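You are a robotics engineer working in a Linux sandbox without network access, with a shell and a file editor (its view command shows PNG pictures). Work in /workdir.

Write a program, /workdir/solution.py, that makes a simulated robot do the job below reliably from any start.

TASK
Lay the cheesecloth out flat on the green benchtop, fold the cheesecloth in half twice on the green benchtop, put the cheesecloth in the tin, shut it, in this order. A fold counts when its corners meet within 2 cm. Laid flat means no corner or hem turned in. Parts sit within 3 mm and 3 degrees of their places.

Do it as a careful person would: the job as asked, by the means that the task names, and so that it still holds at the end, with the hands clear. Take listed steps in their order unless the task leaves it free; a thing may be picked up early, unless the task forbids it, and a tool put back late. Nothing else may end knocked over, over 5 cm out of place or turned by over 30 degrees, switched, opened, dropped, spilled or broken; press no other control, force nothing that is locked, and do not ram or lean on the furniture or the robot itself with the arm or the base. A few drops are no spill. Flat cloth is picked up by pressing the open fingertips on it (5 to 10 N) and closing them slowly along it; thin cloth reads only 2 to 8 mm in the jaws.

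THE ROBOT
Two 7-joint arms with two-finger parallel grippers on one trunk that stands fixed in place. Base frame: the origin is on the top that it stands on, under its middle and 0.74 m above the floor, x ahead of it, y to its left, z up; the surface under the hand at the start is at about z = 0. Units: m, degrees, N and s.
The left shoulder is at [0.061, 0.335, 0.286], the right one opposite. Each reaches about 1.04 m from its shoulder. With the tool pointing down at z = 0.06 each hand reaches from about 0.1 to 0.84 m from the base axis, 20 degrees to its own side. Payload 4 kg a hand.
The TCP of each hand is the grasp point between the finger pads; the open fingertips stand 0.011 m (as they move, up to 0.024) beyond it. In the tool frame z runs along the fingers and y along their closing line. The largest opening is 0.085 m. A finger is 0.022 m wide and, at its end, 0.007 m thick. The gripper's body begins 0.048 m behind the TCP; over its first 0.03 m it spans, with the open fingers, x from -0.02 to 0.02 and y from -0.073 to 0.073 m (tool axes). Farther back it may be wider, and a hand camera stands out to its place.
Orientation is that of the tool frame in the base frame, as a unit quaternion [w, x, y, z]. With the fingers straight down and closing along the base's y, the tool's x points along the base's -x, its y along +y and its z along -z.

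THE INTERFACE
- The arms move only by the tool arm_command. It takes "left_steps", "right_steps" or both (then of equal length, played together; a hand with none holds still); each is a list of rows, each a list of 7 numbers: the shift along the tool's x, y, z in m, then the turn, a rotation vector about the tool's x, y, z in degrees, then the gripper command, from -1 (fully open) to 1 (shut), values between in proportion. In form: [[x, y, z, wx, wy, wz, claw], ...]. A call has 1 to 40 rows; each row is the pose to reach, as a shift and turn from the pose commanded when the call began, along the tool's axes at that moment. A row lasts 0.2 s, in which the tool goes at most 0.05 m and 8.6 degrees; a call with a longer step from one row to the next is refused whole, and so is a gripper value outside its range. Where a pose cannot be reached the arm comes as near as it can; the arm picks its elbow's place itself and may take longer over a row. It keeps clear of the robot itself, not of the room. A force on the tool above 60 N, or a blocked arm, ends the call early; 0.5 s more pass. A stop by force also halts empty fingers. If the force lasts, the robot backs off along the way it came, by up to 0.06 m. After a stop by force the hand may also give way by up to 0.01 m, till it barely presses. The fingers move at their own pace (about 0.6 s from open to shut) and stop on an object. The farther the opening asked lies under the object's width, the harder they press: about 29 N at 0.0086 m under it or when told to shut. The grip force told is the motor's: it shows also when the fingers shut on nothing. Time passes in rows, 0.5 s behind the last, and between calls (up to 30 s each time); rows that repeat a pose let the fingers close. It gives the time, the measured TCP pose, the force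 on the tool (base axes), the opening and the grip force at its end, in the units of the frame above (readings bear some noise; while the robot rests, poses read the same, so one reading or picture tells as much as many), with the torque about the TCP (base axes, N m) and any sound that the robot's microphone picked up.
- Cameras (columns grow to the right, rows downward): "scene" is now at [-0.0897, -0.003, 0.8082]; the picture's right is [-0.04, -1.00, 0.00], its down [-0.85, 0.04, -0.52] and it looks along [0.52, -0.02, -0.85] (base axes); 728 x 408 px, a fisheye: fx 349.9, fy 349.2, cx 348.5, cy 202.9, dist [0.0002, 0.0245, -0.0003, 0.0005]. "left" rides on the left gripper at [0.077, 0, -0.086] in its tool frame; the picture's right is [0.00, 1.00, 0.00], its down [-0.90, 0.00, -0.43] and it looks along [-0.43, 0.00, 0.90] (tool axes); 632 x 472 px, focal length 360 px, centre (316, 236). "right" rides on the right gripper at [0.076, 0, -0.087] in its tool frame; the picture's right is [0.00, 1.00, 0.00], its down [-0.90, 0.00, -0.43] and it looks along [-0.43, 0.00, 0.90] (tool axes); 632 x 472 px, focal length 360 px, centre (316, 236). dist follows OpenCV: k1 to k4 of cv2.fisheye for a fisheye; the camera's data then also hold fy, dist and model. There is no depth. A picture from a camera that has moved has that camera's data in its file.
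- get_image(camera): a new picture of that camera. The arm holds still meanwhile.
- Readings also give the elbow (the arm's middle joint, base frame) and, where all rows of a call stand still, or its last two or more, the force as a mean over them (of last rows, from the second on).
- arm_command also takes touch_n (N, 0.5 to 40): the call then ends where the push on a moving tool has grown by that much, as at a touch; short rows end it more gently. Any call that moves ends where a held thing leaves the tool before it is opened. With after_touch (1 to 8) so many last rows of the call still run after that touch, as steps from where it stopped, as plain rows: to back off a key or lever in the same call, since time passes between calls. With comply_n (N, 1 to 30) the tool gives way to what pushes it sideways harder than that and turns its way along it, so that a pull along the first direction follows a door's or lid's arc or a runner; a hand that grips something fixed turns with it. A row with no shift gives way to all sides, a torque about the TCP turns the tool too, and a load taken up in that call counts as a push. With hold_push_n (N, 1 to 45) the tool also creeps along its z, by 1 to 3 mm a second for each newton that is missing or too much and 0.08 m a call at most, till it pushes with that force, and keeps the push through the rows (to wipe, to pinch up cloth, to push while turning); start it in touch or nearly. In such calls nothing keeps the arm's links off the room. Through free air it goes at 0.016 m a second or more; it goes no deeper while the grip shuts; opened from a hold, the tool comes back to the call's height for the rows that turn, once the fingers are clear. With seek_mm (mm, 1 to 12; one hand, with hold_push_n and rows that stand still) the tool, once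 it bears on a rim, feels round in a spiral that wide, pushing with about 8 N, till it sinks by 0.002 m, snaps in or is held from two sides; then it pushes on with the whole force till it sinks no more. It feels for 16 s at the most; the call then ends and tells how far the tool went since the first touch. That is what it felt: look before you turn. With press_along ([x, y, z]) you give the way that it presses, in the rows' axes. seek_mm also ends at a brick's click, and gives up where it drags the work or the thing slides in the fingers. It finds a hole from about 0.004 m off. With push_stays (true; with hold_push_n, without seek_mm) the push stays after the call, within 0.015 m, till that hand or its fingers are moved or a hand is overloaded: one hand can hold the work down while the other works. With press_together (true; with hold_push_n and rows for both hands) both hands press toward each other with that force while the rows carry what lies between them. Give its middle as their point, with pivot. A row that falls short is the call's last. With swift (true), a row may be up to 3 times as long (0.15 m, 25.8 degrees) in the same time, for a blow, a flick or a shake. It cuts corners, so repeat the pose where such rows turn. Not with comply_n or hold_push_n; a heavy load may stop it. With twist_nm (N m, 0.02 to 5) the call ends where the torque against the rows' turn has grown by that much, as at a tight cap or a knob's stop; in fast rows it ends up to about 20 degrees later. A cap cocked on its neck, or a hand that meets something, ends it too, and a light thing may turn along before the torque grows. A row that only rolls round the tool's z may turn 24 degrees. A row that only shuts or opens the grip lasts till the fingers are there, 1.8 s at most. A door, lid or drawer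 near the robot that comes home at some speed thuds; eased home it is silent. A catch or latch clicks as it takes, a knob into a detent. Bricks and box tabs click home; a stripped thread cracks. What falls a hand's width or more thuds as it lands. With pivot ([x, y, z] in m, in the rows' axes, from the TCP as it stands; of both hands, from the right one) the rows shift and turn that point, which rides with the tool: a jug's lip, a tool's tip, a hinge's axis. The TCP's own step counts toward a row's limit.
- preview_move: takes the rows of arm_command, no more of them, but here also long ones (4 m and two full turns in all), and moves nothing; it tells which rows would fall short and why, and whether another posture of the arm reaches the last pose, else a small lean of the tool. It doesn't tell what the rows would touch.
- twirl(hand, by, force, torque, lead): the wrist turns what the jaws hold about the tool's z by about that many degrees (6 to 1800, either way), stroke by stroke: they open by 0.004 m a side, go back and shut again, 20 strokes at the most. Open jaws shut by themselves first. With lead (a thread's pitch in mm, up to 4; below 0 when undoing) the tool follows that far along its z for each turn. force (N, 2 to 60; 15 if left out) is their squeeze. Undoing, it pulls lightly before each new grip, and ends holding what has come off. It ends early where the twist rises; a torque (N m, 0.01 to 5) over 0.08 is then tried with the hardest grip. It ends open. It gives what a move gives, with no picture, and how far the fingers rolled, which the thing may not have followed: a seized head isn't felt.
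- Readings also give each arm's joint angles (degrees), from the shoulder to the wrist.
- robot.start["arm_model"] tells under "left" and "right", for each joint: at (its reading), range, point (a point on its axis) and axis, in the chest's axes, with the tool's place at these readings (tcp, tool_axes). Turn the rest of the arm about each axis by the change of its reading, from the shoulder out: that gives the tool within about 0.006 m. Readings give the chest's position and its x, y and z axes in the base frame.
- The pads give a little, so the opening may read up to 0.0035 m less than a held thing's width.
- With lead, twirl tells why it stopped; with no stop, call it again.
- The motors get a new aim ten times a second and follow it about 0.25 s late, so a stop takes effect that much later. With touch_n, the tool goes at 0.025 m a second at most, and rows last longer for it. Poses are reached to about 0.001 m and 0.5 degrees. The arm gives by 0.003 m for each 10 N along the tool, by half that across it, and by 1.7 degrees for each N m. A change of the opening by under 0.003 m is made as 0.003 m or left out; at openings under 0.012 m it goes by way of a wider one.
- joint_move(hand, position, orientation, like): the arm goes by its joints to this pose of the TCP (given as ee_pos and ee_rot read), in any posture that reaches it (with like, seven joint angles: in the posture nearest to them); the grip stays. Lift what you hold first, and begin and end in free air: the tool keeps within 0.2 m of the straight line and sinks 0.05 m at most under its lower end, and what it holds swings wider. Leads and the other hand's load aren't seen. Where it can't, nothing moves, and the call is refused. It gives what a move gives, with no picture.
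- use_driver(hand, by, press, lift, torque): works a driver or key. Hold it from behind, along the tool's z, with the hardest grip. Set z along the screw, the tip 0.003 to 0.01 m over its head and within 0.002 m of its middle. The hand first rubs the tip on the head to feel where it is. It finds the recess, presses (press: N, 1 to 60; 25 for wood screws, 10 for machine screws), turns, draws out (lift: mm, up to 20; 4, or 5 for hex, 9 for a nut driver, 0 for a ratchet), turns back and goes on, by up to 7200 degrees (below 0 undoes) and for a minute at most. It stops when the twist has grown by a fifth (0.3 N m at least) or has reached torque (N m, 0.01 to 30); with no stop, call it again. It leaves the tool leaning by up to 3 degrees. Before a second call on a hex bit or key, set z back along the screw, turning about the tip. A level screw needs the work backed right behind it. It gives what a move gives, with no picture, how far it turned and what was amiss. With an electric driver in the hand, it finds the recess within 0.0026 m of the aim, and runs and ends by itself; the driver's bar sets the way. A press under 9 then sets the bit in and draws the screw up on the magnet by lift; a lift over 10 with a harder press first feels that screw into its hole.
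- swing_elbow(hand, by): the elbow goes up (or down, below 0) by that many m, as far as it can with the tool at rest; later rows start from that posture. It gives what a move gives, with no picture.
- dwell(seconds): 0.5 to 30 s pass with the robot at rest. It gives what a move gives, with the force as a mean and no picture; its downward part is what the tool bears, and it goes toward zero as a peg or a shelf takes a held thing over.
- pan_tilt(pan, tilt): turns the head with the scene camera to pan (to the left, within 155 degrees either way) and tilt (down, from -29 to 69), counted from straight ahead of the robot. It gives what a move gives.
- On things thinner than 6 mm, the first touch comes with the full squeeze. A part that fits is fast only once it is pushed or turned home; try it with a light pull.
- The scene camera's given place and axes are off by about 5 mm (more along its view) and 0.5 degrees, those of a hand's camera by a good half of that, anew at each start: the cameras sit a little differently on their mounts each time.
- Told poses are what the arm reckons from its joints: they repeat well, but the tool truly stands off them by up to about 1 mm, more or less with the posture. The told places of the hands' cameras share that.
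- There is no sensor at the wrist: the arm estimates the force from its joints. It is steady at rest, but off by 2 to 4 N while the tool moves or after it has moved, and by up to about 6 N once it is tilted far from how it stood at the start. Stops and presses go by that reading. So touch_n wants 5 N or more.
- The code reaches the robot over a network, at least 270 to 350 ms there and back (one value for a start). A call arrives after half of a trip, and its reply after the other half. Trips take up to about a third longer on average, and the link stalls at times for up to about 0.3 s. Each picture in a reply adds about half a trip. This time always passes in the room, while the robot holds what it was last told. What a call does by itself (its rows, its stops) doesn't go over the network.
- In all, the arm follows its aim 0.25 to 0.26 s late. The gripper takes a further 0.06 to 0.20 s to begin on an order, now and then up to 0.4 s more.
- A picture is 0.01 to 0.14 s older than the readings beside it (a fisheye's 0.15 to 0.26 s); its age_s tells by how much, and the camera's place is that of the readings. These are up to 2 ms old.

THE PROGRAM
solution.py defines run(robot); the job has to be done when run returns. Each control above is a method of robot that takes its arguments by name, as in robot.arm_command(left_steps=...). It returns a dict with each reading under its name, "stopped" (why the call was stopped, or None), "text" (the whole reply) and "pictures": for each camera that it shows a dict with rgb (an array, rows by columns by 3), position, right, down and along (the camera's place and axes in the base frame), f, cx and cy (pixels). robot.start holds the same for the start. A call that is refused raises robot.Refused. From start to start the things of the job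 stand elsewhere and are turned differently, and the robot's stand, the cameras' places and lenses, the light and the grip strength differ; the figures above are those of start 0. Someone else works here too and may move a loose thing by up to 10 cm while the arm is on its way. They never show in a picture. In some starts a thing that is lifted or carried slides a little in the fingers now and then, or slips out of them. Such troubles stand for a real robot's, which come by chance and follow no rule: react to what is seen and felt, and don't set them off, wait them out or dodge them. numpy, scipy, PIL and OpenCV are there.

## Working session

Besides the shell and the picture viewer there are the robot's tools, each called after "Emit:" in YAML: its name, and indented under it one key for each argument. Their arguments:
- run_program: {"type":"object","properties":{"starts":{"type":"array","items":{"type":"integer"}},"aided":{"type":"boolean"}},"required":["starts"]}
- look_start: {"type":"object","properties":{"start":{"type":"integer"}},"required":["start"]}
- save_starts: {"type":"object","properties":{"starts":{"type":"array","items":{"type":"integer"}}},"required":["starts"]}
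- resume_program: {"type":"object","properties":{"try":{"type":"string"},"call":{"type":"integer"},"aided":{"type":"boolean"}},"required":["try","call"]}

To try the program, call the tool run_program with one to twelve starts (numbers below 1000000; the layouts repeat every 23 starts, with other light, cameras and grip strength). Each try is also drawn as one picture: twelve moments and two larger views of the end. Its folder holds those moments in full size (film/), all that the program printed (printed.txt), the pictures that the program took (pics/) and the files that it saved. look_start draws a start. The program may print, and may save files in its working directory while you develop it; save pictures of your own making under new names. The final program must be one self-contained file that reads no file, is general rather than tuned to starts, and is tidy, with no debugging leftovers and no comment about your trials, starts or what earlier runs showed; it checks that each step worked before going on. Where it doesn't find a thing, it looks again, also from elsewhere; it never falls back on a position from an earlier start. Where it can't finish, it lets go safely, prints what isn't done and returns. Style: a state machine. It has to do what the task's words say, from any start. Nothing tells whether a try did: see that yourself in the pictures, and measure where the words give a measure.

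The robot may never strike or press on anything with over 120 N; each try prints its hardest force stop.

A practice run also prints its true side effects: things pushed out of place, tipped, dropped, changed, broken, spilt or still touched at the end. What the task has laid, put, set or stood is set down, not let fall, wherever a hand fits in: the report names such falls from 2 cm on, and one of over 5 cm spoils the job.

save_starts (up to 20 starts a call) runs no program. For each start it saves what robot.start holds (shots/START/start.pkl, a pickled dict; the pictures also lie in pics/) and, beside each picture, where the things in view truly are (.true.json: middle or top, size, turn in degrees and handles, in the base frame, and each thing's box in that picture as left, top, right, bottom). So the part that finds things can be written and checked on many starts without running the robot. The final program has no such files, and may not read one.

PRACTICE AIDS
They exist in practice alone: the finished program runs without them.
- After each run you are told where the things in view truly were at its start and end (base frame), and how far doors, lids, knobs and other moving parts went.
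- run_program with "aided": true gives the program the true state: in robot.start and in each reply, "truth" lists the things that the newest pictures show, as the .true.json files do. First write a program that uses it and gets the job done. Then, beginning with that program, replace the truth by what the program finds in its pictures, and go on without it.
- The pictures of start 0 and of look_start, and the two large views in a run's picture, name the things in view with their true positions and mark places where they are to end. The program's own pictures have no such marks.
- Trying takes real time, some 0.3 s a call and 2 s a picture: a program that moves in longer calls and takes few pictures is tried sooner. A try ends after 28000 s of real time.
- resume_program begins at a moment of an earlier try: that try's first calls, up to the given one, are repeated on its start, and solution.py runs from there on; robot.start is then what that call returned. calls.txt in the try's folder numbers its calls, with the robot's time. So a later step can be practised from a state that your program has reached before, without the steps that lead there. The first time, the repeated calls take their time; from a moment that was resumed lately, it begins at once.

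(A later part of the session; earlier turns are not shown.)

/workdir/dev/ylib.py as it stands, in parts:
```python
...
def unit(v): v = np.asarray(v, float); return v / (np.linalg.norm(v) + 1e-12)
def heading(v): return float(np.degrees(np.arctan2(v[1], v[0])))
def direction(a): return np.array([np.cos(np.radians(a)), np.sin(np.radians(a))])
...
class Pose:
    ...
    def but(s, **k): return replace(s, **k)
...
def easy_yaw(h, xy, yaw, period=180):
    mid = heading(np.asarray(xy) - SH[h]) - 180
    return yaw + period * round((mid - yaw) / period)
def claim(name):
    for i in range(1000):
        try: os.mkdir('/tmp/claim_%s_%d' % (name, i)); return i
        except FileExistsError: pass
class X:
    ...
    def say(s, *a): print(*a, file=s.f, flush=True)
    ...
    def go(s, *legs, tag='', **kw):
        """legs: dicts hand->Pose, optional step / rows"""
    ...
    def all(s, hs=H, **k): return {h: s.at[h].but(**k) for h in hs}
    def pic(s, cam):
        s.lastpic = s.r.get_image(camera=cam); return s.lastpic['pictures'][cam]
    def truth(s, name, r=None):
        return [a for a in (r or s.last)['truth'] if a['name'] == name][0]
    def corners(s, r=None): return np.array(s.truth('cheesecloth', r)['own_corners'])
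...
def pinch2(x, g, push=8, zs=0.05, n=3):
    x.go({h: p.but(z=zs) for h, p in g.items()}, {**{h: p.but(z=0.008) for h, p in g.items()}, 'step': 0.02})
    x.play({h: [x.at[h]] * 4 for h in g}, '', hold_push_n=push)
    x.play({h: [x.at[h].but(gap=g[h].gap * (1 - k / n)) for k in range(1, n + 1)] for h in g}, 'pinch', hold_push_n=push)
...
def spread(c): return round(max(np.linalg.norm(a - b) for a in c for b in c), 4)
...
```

View /tmp/m.png

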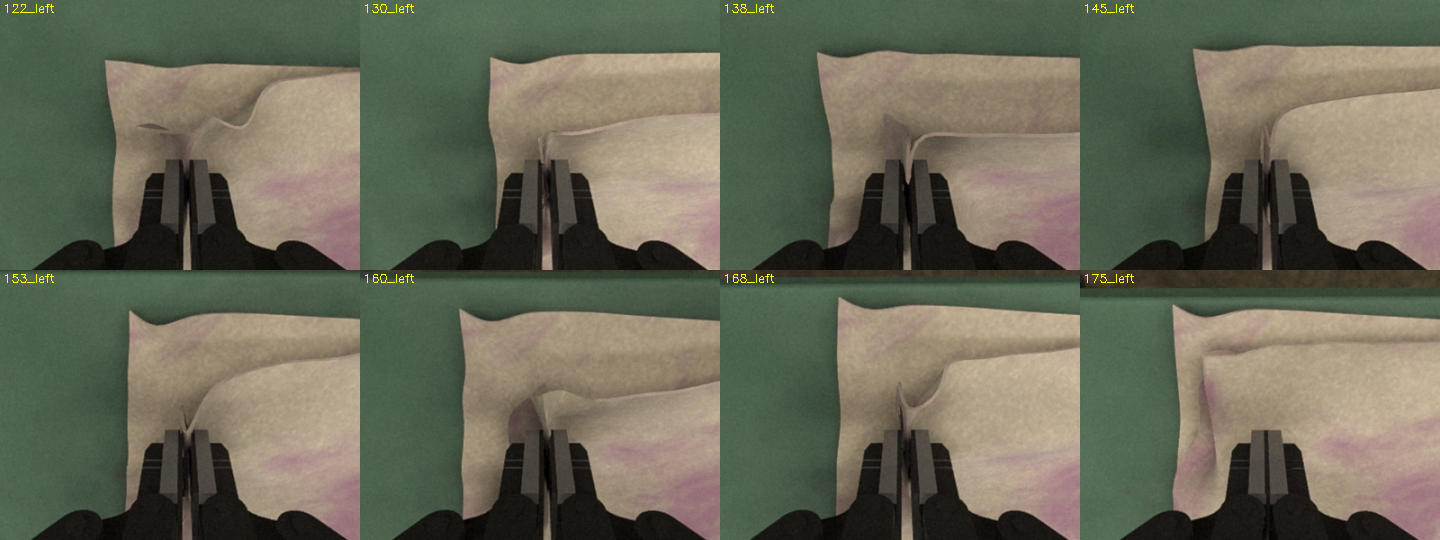

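```bash
cd /workdir; ls; ls dev; ls runs | tail -30; cat dev/ylib.py
```

```text
dev
pics
runs
shots
solution.py
start0
a6.py
cam.py
crop.py
e1.py
e2.py
e3.py
e4.py
e5.py
e6.py
e7.py
e8.py
e9.py
mont.py
xlib.py
ylib.py
005_start4
006_start111
006_start134
006_start157
006_start180
006_start19
006_start203
006_start226
006_start249
006_start272
006_start42
006_start65
006_start88
007_start157
008_start111
008_start134
008_start157
008_start180
008_start19
008_start203
008_start226
008_start42
008_start65
008_start88
009_start157
010_start157
011_start157
012_start157
013_start157
014_start157
import time, pickle, json, os
from dataclasses import dataclass, replace
import numpy as np, cv2
from scipy.spatial.transform import Rotation as Rot
H = ('left', 'right')
SH = {'left': np.array([0.06, 0.33]), 'right': np.array([0.06, -0.33])}
TIP = 0.024
def unit(v): v = np.asarray(v, float); return v / (np.linalg.norm(v) + 1e-12)
def heading(v): return float(np.degrees(np.arctan2(v[1], v[0])))
def direction(a): return np.array([np.cos(np.radians(a)), np.sin(np.radians(a))])
def claw(w): return float(np.clip(1 - 2 * w / 0.085, -1, 1))
@dataclass
class Pose:
    xy: np.ndarray
    z: float
    yaw: float
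    gap: float
    lean: tuple = (0., 0.)
    def axes(s):
        return (Rot.from_rotvec([-s.lean[1], s.lean[0], 0], degrees=True) * Rot.from_euler('z', s.yaw, degrees=True)).as_matrix() @ np.diag([-1., 1, -1])
    def tcp(s): return np.array([*s.xy, s.z]) - TIP * s.axes()[:, 2]
    def but(s, **k): return replace(s, **k)
    def mix(s, o, t):
        f = lambda a, b: np.asarray(a, float) * (1 - t) + np.asarray(b, float) * t
        return Pose(f(s.xy, o.xy), float(f(s.z, o.z)), float(f(s.yaw, o.yaw)), float(f(s.gap, o.gap)), f(s.lean, o.lean))
def easy_yaw(h, xy, yaw, period=180):
    mid = heading(np.asarray(xy) - SH[h]) - 180
    return yaw + period * round((mid - yaw) / period)
def claim(name):
    for i in range(1000):
        try: os.mkdir('/tmp/claim_%s_%d' % (name, i)); return i
        except FileExistsError: pass
class X:
    def __init__(s, robot):
        s.r = robot; s.last = robot.start; s.t0 = time.time(); s.f = open('log.txt', 'w'); s.at = {}
        for h in H:
            R = s.R(h); p = s.pos(h) + TIP * R[:, 2]
            yaw = heading([R[1, 1], -R[0, 1]])
            q7 = s.last[h + '_joint angles'][6] * (1 if h == 'right' else -1)
            yaw += 360 * round((q7 + heading(p[:2] - SH[h]) - 180 - yaw) / 360)
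            o = s.last[h + '_opening']
            s.at[h] = Pose(p[:2], p[2], yaw, 0. if o < 0.012 else min(o, 0.085))
    def pos(s, h): return np.array(s.last[h + '_ee_pos'])
    def R(s, h):
        q = s.last[h + '_ee_rot']; return Rot.from_quat([q[1], q[2], q[3], q[0]]).as_matrix()
    def say(s, *a): print(*a, file=s.f, flush=True)
    def log(s, tag):
        l = s.last
        s.say('%-8s t=%.1f' % (tag, l['t']), l['stopped'] or '', *[(h[0], np.round(s.pos(h) + TIP * s.R(h)[:, 2], 3).tolist(), l[h + '_force'], l[h + '_opening'], round(l[h + '_joint angles'][6])) for h in H])
    def play(s, paths, tag='', **kw):
        n = max(len(p) for p in paths.values())
        for i0 in range(0, n, 40):
            a = {}
            for h, p in paths.items():
                p = (p + [p[-1]] * (n - len(p)))[i0:i0 + 40]
                P, R = s.pos(h), s.R(h)
                if kw.get('hold_push_n') and kw.get('still', True):
                    a[h + '_steps'] = [[0.] * 6 + [claw(q.gap)] for q in p]
                else:
                    a[h + '_steps'] = [[*map(float, R.T @ (q.tcp() - P)), *map(float, Rot.from_matrix(R.T @ q.axes()).as_rotvec(degrees=True)), claw(q.gap)] for q in p]
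                s.at[h] = p[-1]
            s.last = s.r.arm_command(**a, **{k: v for k, v in kw.items() if k != 'still'})
            if s.last['stopped']: break
        for h in paths:
            p = s.pos(h) + TIP * s.R(h)[:, 2]
            if np.linalg.norm(p - [*s.at[h].xy, s.at[h].z]) > 0.008 and not kw.get('hold_push_n'): s.say('  SHORT', h, tag, p.round(3), s.at[h], s.last['text'][:0])
            if np.linalg.norm(p - [*s.at[h].xy, s.at[h].z]) > 0.004 or kw.get('hold_push_n'): s.at[h] = s.at[h].but(xy=p[:2], z=p[2])
            if Rot.from_matrix(s.R(h).T @ s.at[h].axes()).magnitude() > 0.025:
                R = s.R(h); up = -R[:, 2]; lean = unit(up[:2]) * np.degrees(np.arccos(min(1, up[2])))
                R0 = Rot.from_rotvec([lean[1], -lean[0], 0], degrees=True).as_matrix() @ R
                yaw = heading([R0[1, 1], -R0[0, 1]]); q7 = s.last[h + '_joint angles'][6] * (1 if h == 'right' else -1)
                yaw += 360 * round((q7 + heading(p[:2] - SH[h]) - 180 - yaw) / 360)
                s.at[h] = s.at[h].but(yaw=yaw, lean=lean)
        if tag: s.log(tag)
        return s.last
    def go(s, *legs, tag='', **kw):
        """legs: dicts hand->Pose, optional step / rows"""
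        hs = [h for h in H if any(h in l for l in legs)]
        cur = dict(s.at); paths = {h: [] for h in hs}
        for l in legs:
            n = l.get('rows', 1)
            for h in hs:
                if h in l:
                    a, b = cur[h], l[h]
                    n = max(n, np.linalg.norm(a.tcp() - b.tcp()) / l.get('step', 0.04), (abs(a.yaw - b.yaw) + np.linalg.norm(np.subtract(a.lean, b.lean))) / 7.5)
            n = int(np.ceil(n))
            for h in hs:
                b = l.get(h, cur[h]); paths[h] += [cur[h].mix(b, k / n) for k in range(1, n + 1)]; cur[h] = b
        return s.play(paths, tag, **kw)
    def all(s, hs=H, **k): return {h: s.at[h].but(**k) for h in hs}
    def pic(s, cam):
        s.lastpic = s.r.get_image(camera=cam); return s.lastpic['pictures'][cam]
    def truth(s, name, r=None):
        return [a for a in (r or s.last)['truth'] if a['name'] == name][0]
    def corners(s, r=None): return np.array(s.truth('cheesecloth', r)['own_corners'])
def pinch(x, g, push=7, zs=0.07, n=4):
    x.go({h: p.but(z=max(zs, 0.0)) for h, p in g.items()}, {**{h: p.but(z=0.004) for h, p in g.items()}, 'step': 0.02})
    x.play({h: [x.at[h]] * 4 for h in g}, 'press', hold_push_n=push)
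    x.play({h: [x.at[h].but(gap=g[h].gap * (1 - k / n)) for k in range(1, n + 1)] + [x.at[h].but(gap=0.)] for h in g}, 'pinch', hold_push_n=push)
def stretch(x, start, limit=0.36):
    mid = (x.at['left'].xy + x.at['right'].xy) / 2; v = unit(x.at['left'].xy - x.at['right'].xy)
    d = start
    while True:
        x.go({'left': x.at['left'].but(xy=mid + v * d / 2), 'right': x.at['right'].but(xy=mid - v * d / 2)})
        T = (np.array(x.last['right_force'][:2]) - x.last['left_force'][:2]) @ v / 2
        x.say('   stretch %.3f T %.1f' % (d, T))
        if T > 3 or d > limit: return d - T / 600
        d += 0.012
def lay(x, d, y0, xe=0.585):
    def both(X, Z, **k): return {'left': x.at['left'].but(xy=np.array([X, y0 + d / 2]), z=Z), 'right': x.at['right'].but(xy=np.array([X, y0 - d / 2]), z=Z), **k}
    x.go(both(xe - 0.40, 0.37), both(xe - 0.40, 0.37, rows=2), both(xe - 0.34, 0.31, step=0.025), both(xe - 0.21, 0.14, step=0.025), both(xe - 0.09, 0.04, step=0.025), both(xe - 0.02, 0.01, step=0.02), both(xe, 0.005, step=0.01), tag='lay')
def rough_flatten(x):
    y0 = 0.0
    def g(h, k, r=None):
        c = x.corners(r); m = np.array(x.truth('cheesecloth', r)['centre'])
        p = c[k, :2] + 0.015 * unit(m[:2] - c[k, :2]); return Pose(p, 0.1, easy_yaw(h, p, 180. if h == 'left' else 200.), 0.04)
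    x.go({'left': Pose(np.array([0.4, 0.28]), 0.2, -200, 0.04), 'right': g('right', 3).but(z=0.15)})
    pinch(x, {'right': g('right', 3)})
    x.go({'right': x.at['right'].but(xy=np.array([0.45, y0 - 0.16]), z=0.05)})
    x.pic('scene')
    pinch(x, {'left': g('left', 2, x.lastpic)})
    x.go({'left': x.at['left'].but(xy=np.array([0.45, y0 + 0.08]), z=0.08)}, {'left': x.at['left'].but(xy=np.array([0.3, y0 + 0.12]), z=0.39), 'right': x.at['right'].but(xy=np.array([0.3, y0 - 0.12]), z=0.39)}, tag='up')
    d = stretch(x, 0.26)
    lay(x, d, y0)
    x.go({**x.all(gap=0.03), 'rows': 2}, {h: x.at[h].but(xy=x.at[h].xy + [0.03, 0], gap=0.03) for h in H}, {h: x.at[h].but(xy=x.at[h].xy + [0.03, 0], gap=0.03, z=0.08) for h in H})
    return y0
def survey(x, y0):
    x.go({'right': Pose(np.array([0.45, y0]), 0.40, -180, 0.085), 'left': Pose(np.array([0.4, 0.4]), 0.25, -180, 0.04)})
    x.pic('right'); return x.corners(x.lastpic)
def run(robot):
    x = X(robot)
    try: main(x)
    except Exception:
        import traceback; x.say('CRASH', traceback.format_exc())
def corner_pose(h, c, i, j, k, th, w0, a, b, ref=(0, 0)):
    e1 = unit(c[j, :2] - c[i, :2]); e2 = np.array([-e1[1], e1[0]]); e2 = e2 * np.sign(e2 @ (c[k, :2] - c[i, :2]))
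    p = c[i, :2] + a * e1 + b * e2
    cl = np.cos(np.radians(th)) * e1 + np.sin(np.radians(th)) * e2
    return Pose(p, 0.1, easy_yaw(h, p + ref, heading(cl) + 90), w0), e1, e2
def leaned(h, g, rmin=0.258):
    ax = direction(g.yaw)
    for a in sorted(np.arange(-24, 25, 2.), key=abs):
        if np.linalg.norm(g.xy + ax * 0.33 * np.sin(np.radians(a)) - SH[h]) >= rmin: return g.but(lean=ax * a)
    return g
def pinch2(x, g, push=8, zs=0.05, n=3):
    x.go({h: p.but(z=zs) for h, p in g.items()}, {**{h: p.but(z=0.008) for h, p in g.items()}, 'step': 0.02})
    x.play({h: [x.at[h]] * 4 for h in g}, '', hold_push_n=push)
    x.play({h: [x.at[h].but(gap=g[h].gap * (1 - k / n)) for k in range(1, n + 1)] for h in g}, 'pinch', hold_push_n=push)
def top(x, xy, z=0.36):
    x.go(x.all(z=0.12), {'right': Pose(np.array(xy) + [0.02, 0], z, -180, 0.085), 'left': Pose(np.array([0.4, 0.42]), 0.25, -180, 0.04)})
    x.pic('right'); t = x.truth('cheesecloth', x.lastpic); x.say('TOP', {k: v for k, v in t.items() if k not in ('name', 'box')}); return x.corners(x.lastpic)
def fold1(x, c, B=0.028, m=0.004, a=0.013, hgt=0.11, back=0.0, sweep=0.035, pics=False):
    o = np.argsort(c[:, 0]); near = sorted(o[:2], key=lambda i: -c[i, 1]); far = sorted(o[2:], key=lambda i: -c[i, 1]); g = {}; T = {}; U = {}
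    w0 = B + m
    for n, h in enumerate(H):
        g[h], e1, e2 = corner_pose(h, c, near[n], near[1 - n], far[n], 90, w0, a, w0 / 2 - m, (0.15, 0)); g[h] = leaned(h, g[h])
        f1 = unit(c[far[1 - n], :2] - c[far[n], :2]); U[h] = unit(c[far[n], :2] - c[near[n], :2])
        T[h] = c[far[n], :2] + a * f1 - (B + back) * U[h]
    x.go(x.all(z=0.15), {h: g[h].but(z=0.12) for h in H})
    pinch2(x, g)
    S = dict(x.at)
    def at(s, z, **k): return {**{h: S[h].but(xy=S[h].xy + s * (T[h] - S[h].xy), z=z, lean=np.array(S[h].lean) * max(0, 1 - 2 * s)) for h in H}, **k}
    x.go(at(0.03, 0.02, step=0.01), at(0.2, hgt * 0.7, step=0.02), at(0.5, hgt, step=0.02), at(0.8, hgt * 0.6, step=0.02), at(0.97, 0.02, step=0.02), at(1, 0.006, step=0.007), tag='fold')
    x.say('   c', x.corners().tolist())
    if pics: x.pic('left')
    x.go({**x.all(gap=0.03), 'rows': 2}); x.say('   c', x.corners().tolist())
    if pics: x.pic('left')
    if sweep: x.go({**{h: x.at[h].but(xy=T[h] + U[h] * sweep, z=0.006) for h in H}, 'step': 0.008}); x.say('   c', x.corners().tolist())
    if pics: x.pic('left')
    x.go(x.all(z=0.05))
    if pics: x.pic('left')
    c = x.corners(); x.say('FOLD1', [(c[near[n]] - c[far[n]]).round(3).tolist() for n in range(2)])
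    return near, far
def spread(c): return round(max(np.linalg.norm(a - b) for a in c for b in c), 4)
def fold2(x, K0, F0, K1, F1, two, B=0.032, m=0.005, hgt=0.10, back=0.0, frac=0.5, pics=False, iron=True):
    w0 = B + m; u = unit((K1 + F1 - K0 - F0)); e = unit(F0 - K0); n = np.array([-e[1], e[0]]); n *= np.sign(n @ u); g = {}; T = {}
    W = np.linalg.norm(F0 - K0)
    hs = [('right', 0.013), ('left', W - 0.016)] if two else [('right', W * frac)]
    for h, a in hs:
        p = K0 + a * e + (w0 / 2 - m) * n; T[h] = K1 + a * unit(F1 - K1) - (B + back) * u
        g[h] = Pose(p, 0.1, easy_yaw(h, (p + T[h]) / 2, heading(e if h == 'right' else -e), 360 if two else 180), w0, (-e if h == 'right' else e) * (10 if two else 0))
    x.go(x.all(z=0.2), {h: g[h].but(z=0.12) for h in g})
    pinch2(x, g)
    x.go({**{h: x.at[h].but(z=0.015, xy=x.at[h].xy + 0.005 * u) for h in g}, 'step': 0.008})
    S = dict(x.at)
    def at(s, z, **k): return {**{h: S[h].but(xy=S[h].xy + s * (T[h] - S[h].xy), z=z) for h in g}, **k}
    x.go(at(0.2, hgt * 0.7, step=0.02), at(0.5, hgt, step=0.02), at(0.8, hgt * 0.6, step=0.02), at(0.97, 0.025, step=0.02), at(1, 0.010, step=0.007), tag='fold')
    x.say('   c', x.corners().tolist())
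    if pics: x.pic('right')
    x.go({**x.all(g, gap=0.03), 'rows': 2}); x.say('   c', x.corners().tolist())
    if pics: x.pic('right')
    x.go({**{h: x.at[h].but(xy=T[h] + u * (B + 0.012), z=0.011) for h in g}, 'step': 0.008}); x.say('   c', x.corners().tolist())
    if iron: x.go({**x.all(g, z=0.002), 'step': 0.004}, {**x.all(g, z=0.002), 'rows': 2}, tag='iron')
    if pics: x.pic('right')
    x.go(x.all(g, z=0.05))
    if pics: x.pic('right')
    c = x.corners(); x.say('FOLD2', spread(c), c.tolist())
```

```bash
cd /workdir; cat dev/e9.py; cat dev/cam.py; cat dev/mont.py dev/crop.py; cat shots/0/pics/000_scene.true.json; cat shots/0/pics/000_scene.json
```

```text
def main(x):
    VAR = [(-0.010, 0.03, 0), (0.006, 0.04, 4), (-0.010, 0.04, 0), (0.006, 0.04, 7), (0.006, 0.05, 0), (-0.005, 0.03, 0), (0.008, 0.04, 4), (-0.015, 0.04, 0)]
    x.go({'left': Pose(np.array([0.55, 0.15]), 0.1, -180, 0.04), 'right': Pose(np.array([0.55, -0.19]), 0.1, -180, 0.04)})
    for m, w0, tilt in VAR:
        x.pic('scene'); c = x.corners(x.lastpic); g = {}; E = {}
        for h, (top_, bot), s in (('left', (1, 2), 1), ('right', (0, 3), -1)):
            out = np.array([0, s * 1.]); K = (c[top_, :2] + c[bot, :2]) / 2; E[h] = out
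            p = K + [-0.03, 0] - out * (w0 / 2 - m)
            g[h] = Pose(p, 0.1, -180, w0, out * tilt)
        pinch2(x, g, zs=0.04)
        op = [x.last[h + '_opening'] for h in H]
        for _ in range(2):
            x.go({**{h: x.at[h].but(z=0.04, xy=g[h].xy - 0.01 * E[h]) for h in H}, 'step': 0.012})
            if not x.last['stopped']: break
        d = x.corners()
        x.say('T', m, w0, tilt, 'op', op, [x.last[h + '_opening'] for h in H], 'L', d[[1, 2], 2], 'R', d[[0, 3], 2], 'off', (c[1] - c[2]).round(3), (c[0] - c[3]).round(3))
        x.pic('left')
        x.go({**{h: g[h].but(z=0.006, gap=0.) for h in H}, 'step': 0.012}, {**{h: g[h].but(z=0.006) for h in H}, 'rows': 2}, {h: g[h].but(z=0.04) for h in H})
import numpy as np, cv2, json
def load(path):
    c=json.load(open(path+'.json')); c['rgb']=cv2.imread(path+'.png')[:,:,::-1].copy()
    for k in ('position','right','down','along'): c[k]=np.array(c[k])
    return c
def project(c,P):
    d=np.asarray(P,float)-c['position']
    x,y,z=d@c['right'],d@c['down'],d@c['along']
    if c.get('model')=='fisheye':
        r=np.hypot(x,y)+1e-12; th=np.arctan2(r,z); k=c['dist']
        td=th*(1+k[0]*th**2+k[1]*th**4+k[2]*th**6+k[3]*th**8)
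        return np.stack([c['cx']+c['f']*td*x/r,c['cy']+c['fy']*td*y/r],-1)
    return np.stack([c['cx']+c['f']*x/z,c['cy']+c['f']*y/z],-1)
import sys, cv2, numpy as np, glob
# mont.py cols width files...
cols=int(sys.argv[1]); W=int(sys.argv[2]); fs=sys.argv[3:]
ims=[]
for f in fs:
    im=cv2.imread(f); im=cv2.resize(im,(W,int(im.shape[0]*W/im.shape[1])),interpolation=cv2.INTER_AREA)
    cv2.putText(im,'/'.join(f.split('/')[-1:])[:-4],(3,14),0,0.45,(0,255,255),1); ims.append(im)
rows=[]
for r in range(0,len(ims),cols):
    g=ims[r:r+cols]; h=max(i.shape[0] for i in g)
    row=np.zeros((h,W*cols,3),np.uint8)
    for k,i in enumerate(g): row[:i.shape[0],k*W:(k+1)*W]=i
    rows.append(row)
cv2.imwrite('/tmp/m.png',np.vstack(rows))
import sys, cv2, numpy as np
# crop.py cols x0 y0 x1 y1 scale files
cols=int(sys.argv[1]); x0,y0,x1,y1=map(int,sys.argv[2:6]); s=float(sys.argv[6]); ims=[]
for f in sys.argv[7:]:
    im=cv2.resize(cv2.imread(f)[y0:y1,x0:x1],None,fx=s,fy=s,interpolation=cv2.INTER_AREA); cv2.putText(im,f.split('/')[-1][:-4],(3,12),0,0.4,(0,255,255),1); ims.append(im)
while len(ims)%cols: ims.append(ims[0]*0)
cv2.imwrite('/tmp/m.png',np.vstack([np.hstack(ims[r:r+cols]) for r in range(0,len(ims),cols)]))
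{"time_s": 0.0, "things": [{"name": "cheesecloth", "centre": [0.363, -0.005, 0.021], "corners": [[0.48, -0.039, 0.001], [0.323, 0.11, 0.015], [0.263, 0.051, 0.03], [0.35, -0.111, 0.014]], "top_z": 0.064, "own_corners": [[0.33, -0.099, 0.001], [0.294, 0.02, 0.001], [0.263, 0.051, 0.03], [0.48, -0.039, 0.001]], "lies_open": 0.25, "box": [299, 175, 384, 248]}, {"name": "green benchtop", "top": [0.28, -0.05, 0.0], "size": [1.28, 0.68], "yaw": -90.0}, {"name": "cloth tin", "top": [0.351, 0.32, 0.004], "size": [0.238, 0.238], "yaw": 64.0}, {"name": "tin", "centre": [0.351, 0.32, 0.023], "size": [0.244, 0.244, 0.045], "yaw": 64.0, "tilt": 0, "foot_top_z": [0.0, 0.045], "box": [163, 166, 283, 279]}, {"name": "blue tin lid", "centre": [0.354, -0.369, 0.022], "size": [0.248, 0.248, 0.043], "yaw": -25.0, "tilt": 0, "foot_top_z": [0.0, 0.043], "box": [422, 165, 519, 267]}]}{"position": [-0.0897, -0.003, 0.8082], "right": [-0.0434, -0.9991, 0.0], "down": [-0.8505, 0.0369, -0.5246], "along": [0.5241, -0.0228, -0.8513], "f": 349.9, "cx": 348.5, "cy": 202.9, "fy": 349.2, "dist": [0.0002, 0.0245, -0.0003, 0.0005], "model": "fisheye", "age_s": 0.199}
```

View /workdir/start0/pics/000_scene.png

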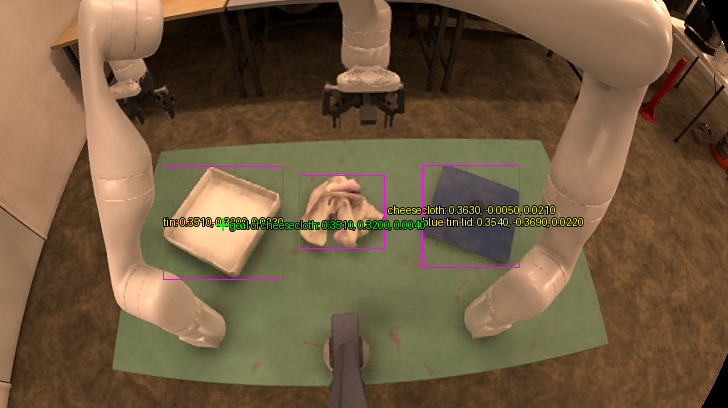

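```bash
cd /workdir; python dev/mont.py 4 480 $(for i in $(seq 0 22); do cp shots/$i/pics/000_scene.png /tmp/s$i.png; echo /tmp/s$i.png; done); ls runs/014_start157 runs/014_start157/pics | head -40
```

```text
runs/014_start157:
calls.txt
film
film.png
log.txt
pics
printed.txt
solution.py

runs/014_start157/pics:
114_right.json
114_right.png
116_scene.json
116_scene.png
122_left.json
122_left.png
124_scene.json
124_scene.png
130_left.json
130_left.png
132_scene.json
132_scene.png
138_left.json
138_left.png
140_scene.json
140_scene.png
145_left.json
145_left.png
148_scene.json
148_scene.png
153_left.json
153_left.png
155_scene.json
155_scene.png
160_left.json
160_left.png
162_scene.json
162_scene.png
168_left.json
168_left.png
```

View /tmp/m.png

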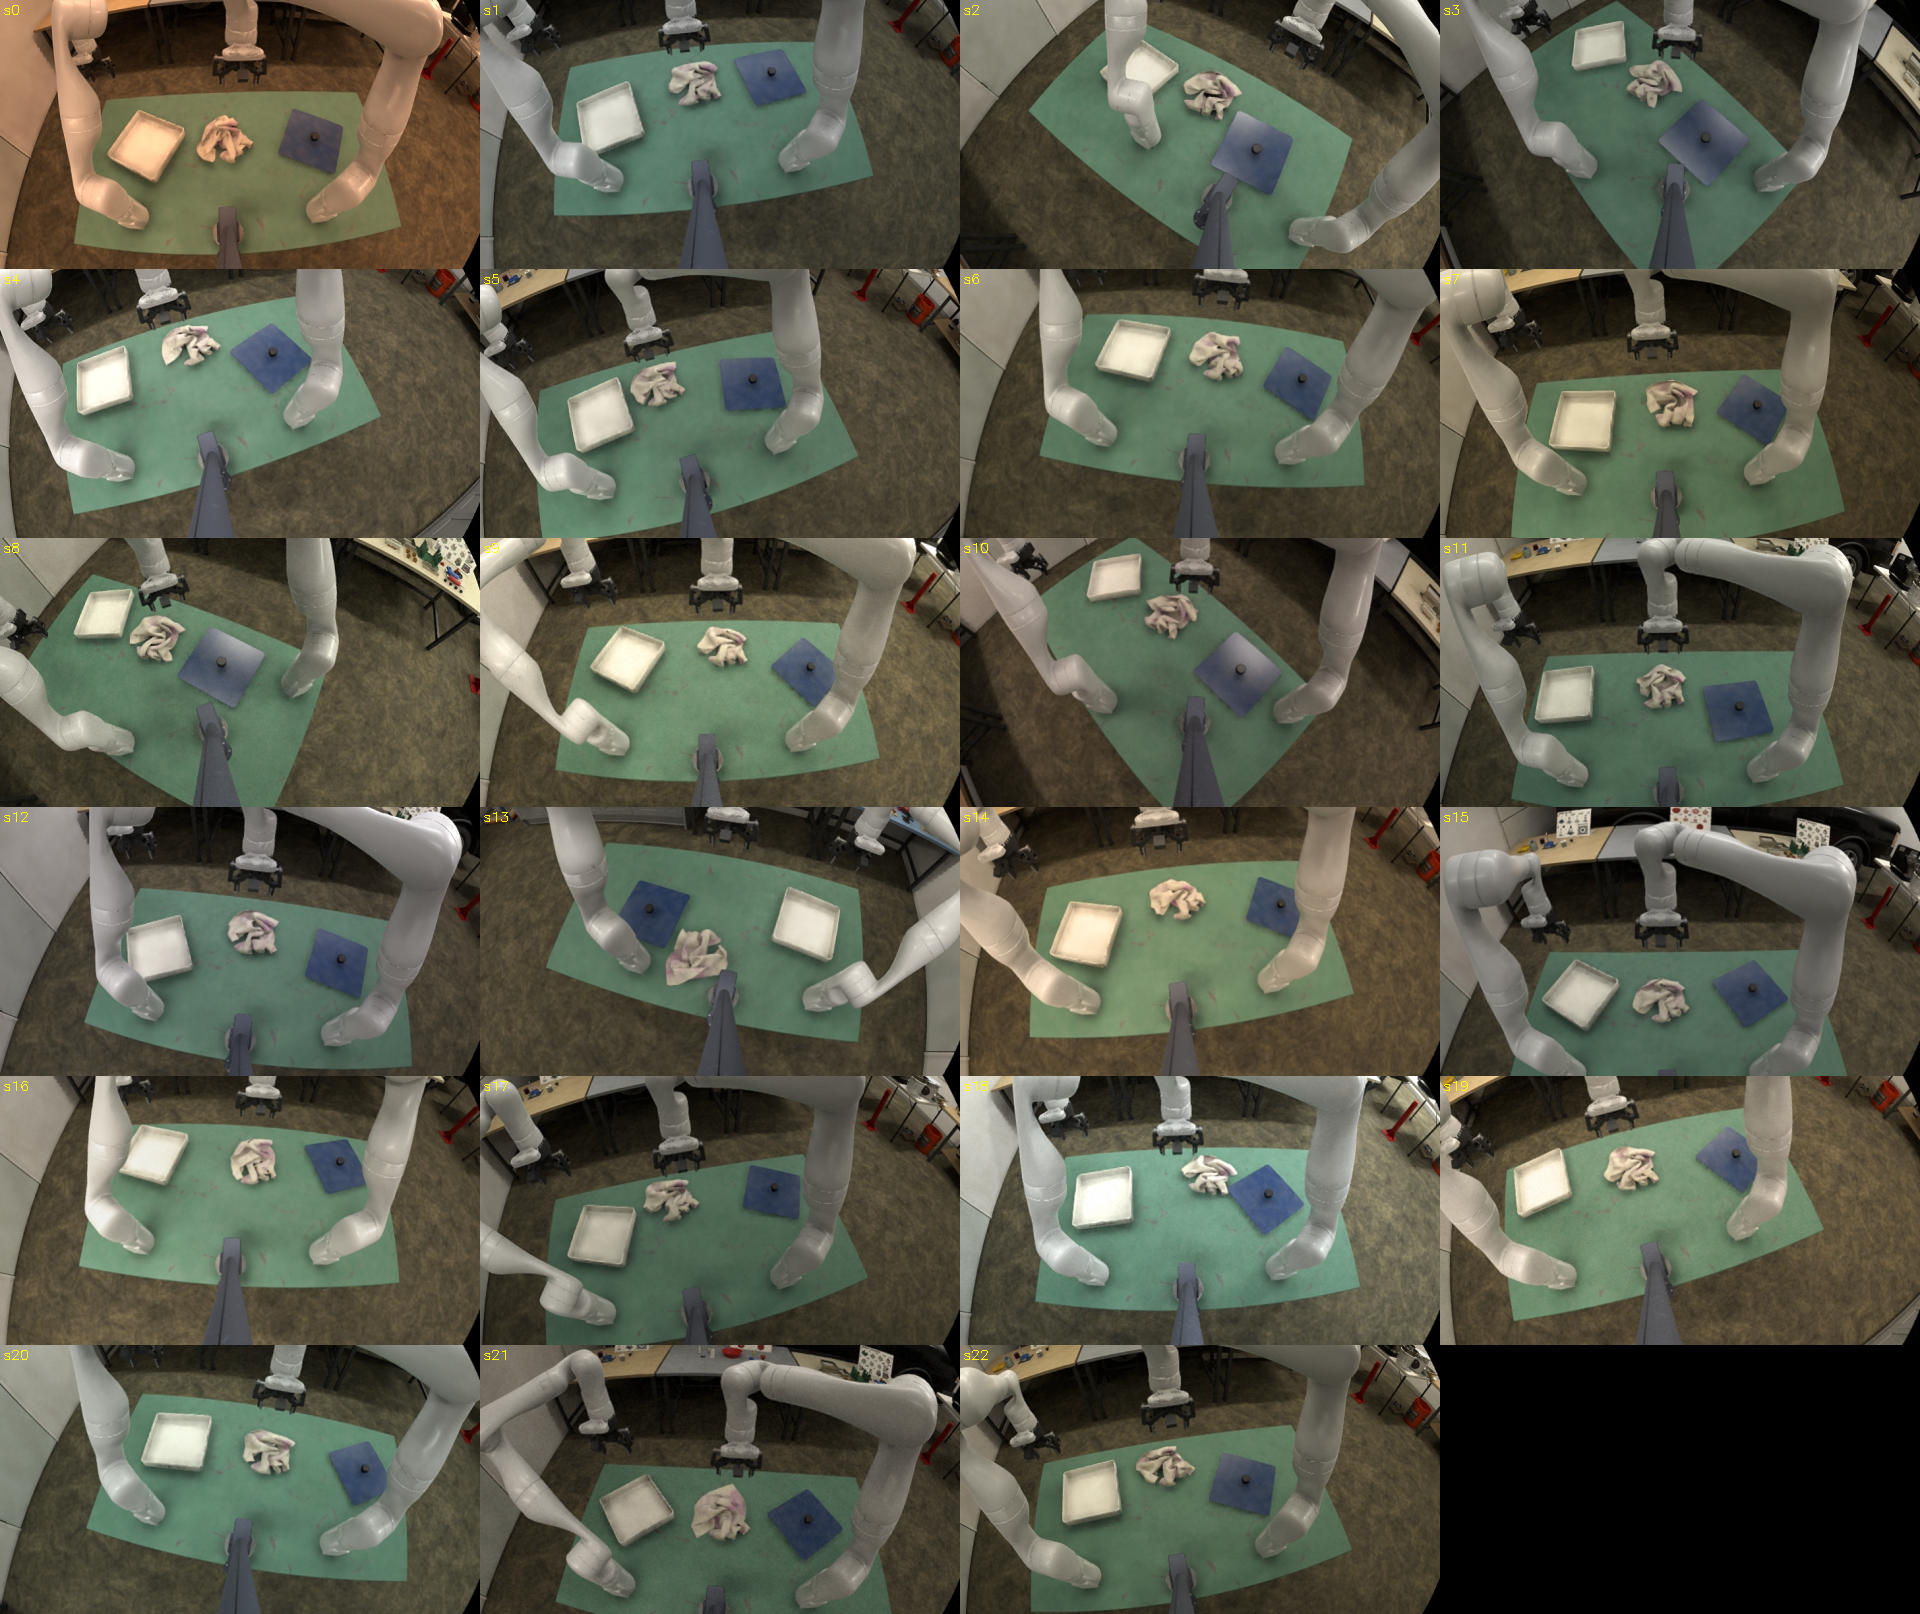

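```bash
cd /workdir/dev; cat > e10.py <<'EOF'
def foldB(x, h, K0, F0, K1, F1, frac=0.5, w0=0.045, m=0.009, tilt=5, hgt=0.10, back=0.0, zrel=0.010, iron=True):
    B = w0 - m; u = unit((K1 + F1 - K0 - F0)); e = unit(F0 - K0); n = np.array([-e[1], e[0]]); n *= np.sign(n @ u)
    a = np.linalg.norm(F0 - K0) * frac
    p = K0 + a * e + (w0 / 2 - m) * n; T = K1 + a * unit(F1 - K1) - (B + back) * u
    g = {h: Pose(p, 0.1, easy_yaw(h, (p + T) / 2, heading(e)), w0, -n * tilt)}
    x.go({h: g[h].but(z=0.12)})
    pinch2(x, g)
    for _ in range(2):
        x.go({h: x.at[h].but(z=0.015, xy=p + 0.005 * u), 'step': 0.008})
        if not x.last['stopped']: break
    S = x.at[h]
    def at(s, z, **k): return {h: S.but(xy=S.xy + s * (T - S.xy), z=z, lean=np.array(S.lean) * (1 - s)), **k}
    x.go(at(0.2, hgt * 0.7, step=0.02), at(0.5, hgt, step=0.02), at(0.8, hgt * 0.6, step=0.02), at(0.97, 0.025, step=0.02), at(1, zrel, step=0.007), tag='fold')
    x.say('   c', x.corners().tolist())
    x.pic(h)
    x.go({**x.all(g, gap=0.03), 'rows': 2}); x.say('   c', x.corners().tolist())
    x.go({h: x.at[h].but(xy=T + u * (B + 0.012), z=zrel + 0.001), 'step': 0.008}); x.say('   c', x.corners().tolist())
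    if iron: x.go({**x.all(g, z=0.002), 'step': 0.004}, {**x.all(g, z=0.002), 'rows': 2}, tag='iron')
    x.go(x.all(g, z=0.05))
    c = x.corners(); x.say('FOLD2', spread(c), c.tolist())
def transfer(x, h, p, n, B, reach, w0=0.045, tilt=5, diag=False):
    tin = x.truth('tin'); C = np.array(tin['centre'][:2])
    g = {h: Pose(p, 0.1, easy_yaw(h, p, heading(n) + 90), w0, -n * tilt)}
    x.go({h: g[h].but(z=0.12)}); pinch2(x, g)
    for _ in range(2):
        x.go({h: x.at[h].but(z=0.02, xy=p + 0.003 * n), 'step': 0.008})
        if not x.last['stopped']: break
    x.say('   c', x.corners().tolist())
    L = 2 * reach
    x.go({h: x.at[h].but(z=L * 0.6, xy=p + 0.04 * n, lean=(0, 0)), 'step': 0.02}, {h: x.at[h].but(z=L + 0.06, xy=p + 0.1 * n, lean=(0, 0)), 'step': 0.02}, tag='hang')
    x.say('   c', spread(x.corners()), x.corners().tolist()); x.pic('scene')
    turn = (tin['yaw'] + 45 * diag - heading(n) + 45) % 90 - 45
    d = -direction(heading(n) + turn); P = x.at[h].but(yaw=x.at[h].yaw + turn)
    def at(s, z, **k): return {h: P.but(xy=C + s * d, z=z), **k}
    x.go(at(-reach + 0.01, L + 0.06, step=0.02), at(-reach + 0.01, L + 0.06, rows=3)); x.pic('scene'); x.say('   c', spread(x.corners()), x.corners().tolist())
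    x.go(at(-reach + 0.01, L - 0.02, step=0.015), at(-reach + 0.05, L * 0.65, step=0.015), at(0, L * 0.35, step=0.015), at(reach - B - 0.01, 0.03, step=0.015), at(reach - B + 0.01, 0.014, step=0.01), tag='down')
    x.say('   c', spread(x.corners()), x.corners().tolist()); x.pic(h)
    x.go({h: x.at[h].but(gap=0.035), 'rows': 2}, {h: x.at[h].but(gap=0.035, z=0.1)})
    x.go({h: Pose(C, 0.3, x.at[h].yaw, 0.085)}); x.pic(h)
    c = x.corners(x.lastpic); x.say('IN', spread(c), c.tolist(), x.truth('cheesecloth', x.lastpic))
def main(x):
    v = claim('e10'); x.say('variant', v)
    x.go(x.all(z=0.15), {'left': Pose(np.array([0.4, 0.42]), 0.25, -180, 0.04)})
    c = x.corners(); x.say(c.tolist())
    K0 = np.array([0.592, min(c[:, 1])]); K1 = np.array([0.594, 0.151]); F0 = np.array([0.421, -0.201]); F1 = np.array([0.419, 0.158])
    foldB(x, 'right', K0, F0, K1, F1, **[dict(), dict(frac=0.35), dict(tilt=0)][v % 3])
    x.go({'right': Pose(np.array([0.5, 0.06]), 0.28, -180, 0.085)}); x.pic('right')
    o = np.array(x.truth('cheesecloth', x.lastpic)['corners'])[:, :2]; x.say('outline', o.tolist())
    x.go({'right': Pose(np.array([0.37, -0.44]), 0.2, -180, 0.085)}); x.pic('right')
    r = o[np.argsort(o[:, 1])[:2]]; r = r[np.argsort(r[:, 0])]; e = unit(r[1] - r[0]); n = np.array([-e[1], e[0]])
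    if v % 3 == 0: transfer(x, 'left', r.mean(0) + n * (0.0225 - 0.009), n, 0.03, 0.087)
    if v % 3 == 1: n = unit(n + e); transfer(x, 'left', r[0] + n * (0.025 - 0.005), n, 0.035, 0.124, w0=0.05, diag=True)
    if v % 3 == 2:
        k = o[np.argmax(o.sum(1))]; n = -unit(n + e); transfer(x, 'left', k + n * (0.03 - 0.005), n, 0.04, 0.124, w0=0.06, diag=True)
EOF
cat ylib.py e10.py > ../solution.py; rm -rf /tmp/claim_*
```

```text
(no output)
```

Emit:
resume_program:
  try: "009_start157"
  call: 87
  aided: true

```text
start 157: the program ran to its end; ended at 275 s after 30 calls; force stops 0; side effects: none; picture: runs/015_start157/film.png
truly, at the start (base frame, m): cheesecloth middle [0.406, -0.018, 0.02], its own corners [[0.323, -0.079, 0.001], [0.369, 0.035, 0.001], [0.383, 0.098, 0.041], [0.464, -0.122, 0.002]], 27% lying open; green benchtop top [0.28, -0.05, 0.0], turned -90.0 degrees; cloth tin top [0.471, 0.386, 0.004], turned -83.0 degrees; tin middle [0.471, 0.386, 0.023], turned -83.0 degrees; blue tin lid middle [0.35, -0.439, 0.022], turned -59.0 degrees
truly, at the end (base frame, m): cheesecloth middle [0.453, 0.411, 0.02], its own corners [[0.457, 0.432, 0.005], [0.48, 0.318, 0.005], [0.508, 0.416, 0.007], [0.537, 0.419, 0.008]], 19% lying open; green benchtop top [0.28, -0.05, 0.0], turned -90.0 degrees; cloth tin top [0.471, 0.386, 0.004], turned -83.0 degrees; tin middle [0.471, 0.386, 0.023], turned -83.0 degrees; blue tin lid middle [0.35, -0.439, 0.022], turned -59.0 degrees
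```

Emit:
resume_program:
  try: "009_start157"
  call: 87
  aided: true

```text
start 157: the program ran to its end; ended at 272 s after 30 calls; force stops 0; side effects: none; picture: runs/016_start157/film.png
truly, at the start (base frame, m): cheesecloth middle [0.406, -0.018, 0.02], its own corners [[0.323, -0.079, 0.001], [0.369, 0.035, 0.001], [0.383, 0.098, 0.041], [0.464, -0.122, 0.002]], 27% lying open; green benchtop top [0.28, -0.05, 0.0], turned -90.0 degrees; cloth tin top [0.471, 0.386, 0.004], turned -83.0 degrees; tin middle [0.471, 0.386, 0.023], turned -83.0 degrees; blue tin lid middle [0.35, -0.439, 0.022], turned -59.0 degrees
truly, at the end (base frame, m): cheesecloth middle [0.446, 0.379, 0.012], its own corners [[0.429, 0.5, 0.037], [0.431, 0.501, 0.035], [0.44, 0.502, 0.021], [0.597, 0.327, 0.026]], 30% lying open; green benchtop top [0.28, -0.05, 0.0], turned -90.0 degrees; cloth tin top [0.471, 0.386, 0.004], turned -83.0 degrees; tin middle [0.471, 0.386, 0.023], turned -83.0 degrees; blue tin lid middle [0.35, -0.439, 0.022], turned -59.0 degrees
```

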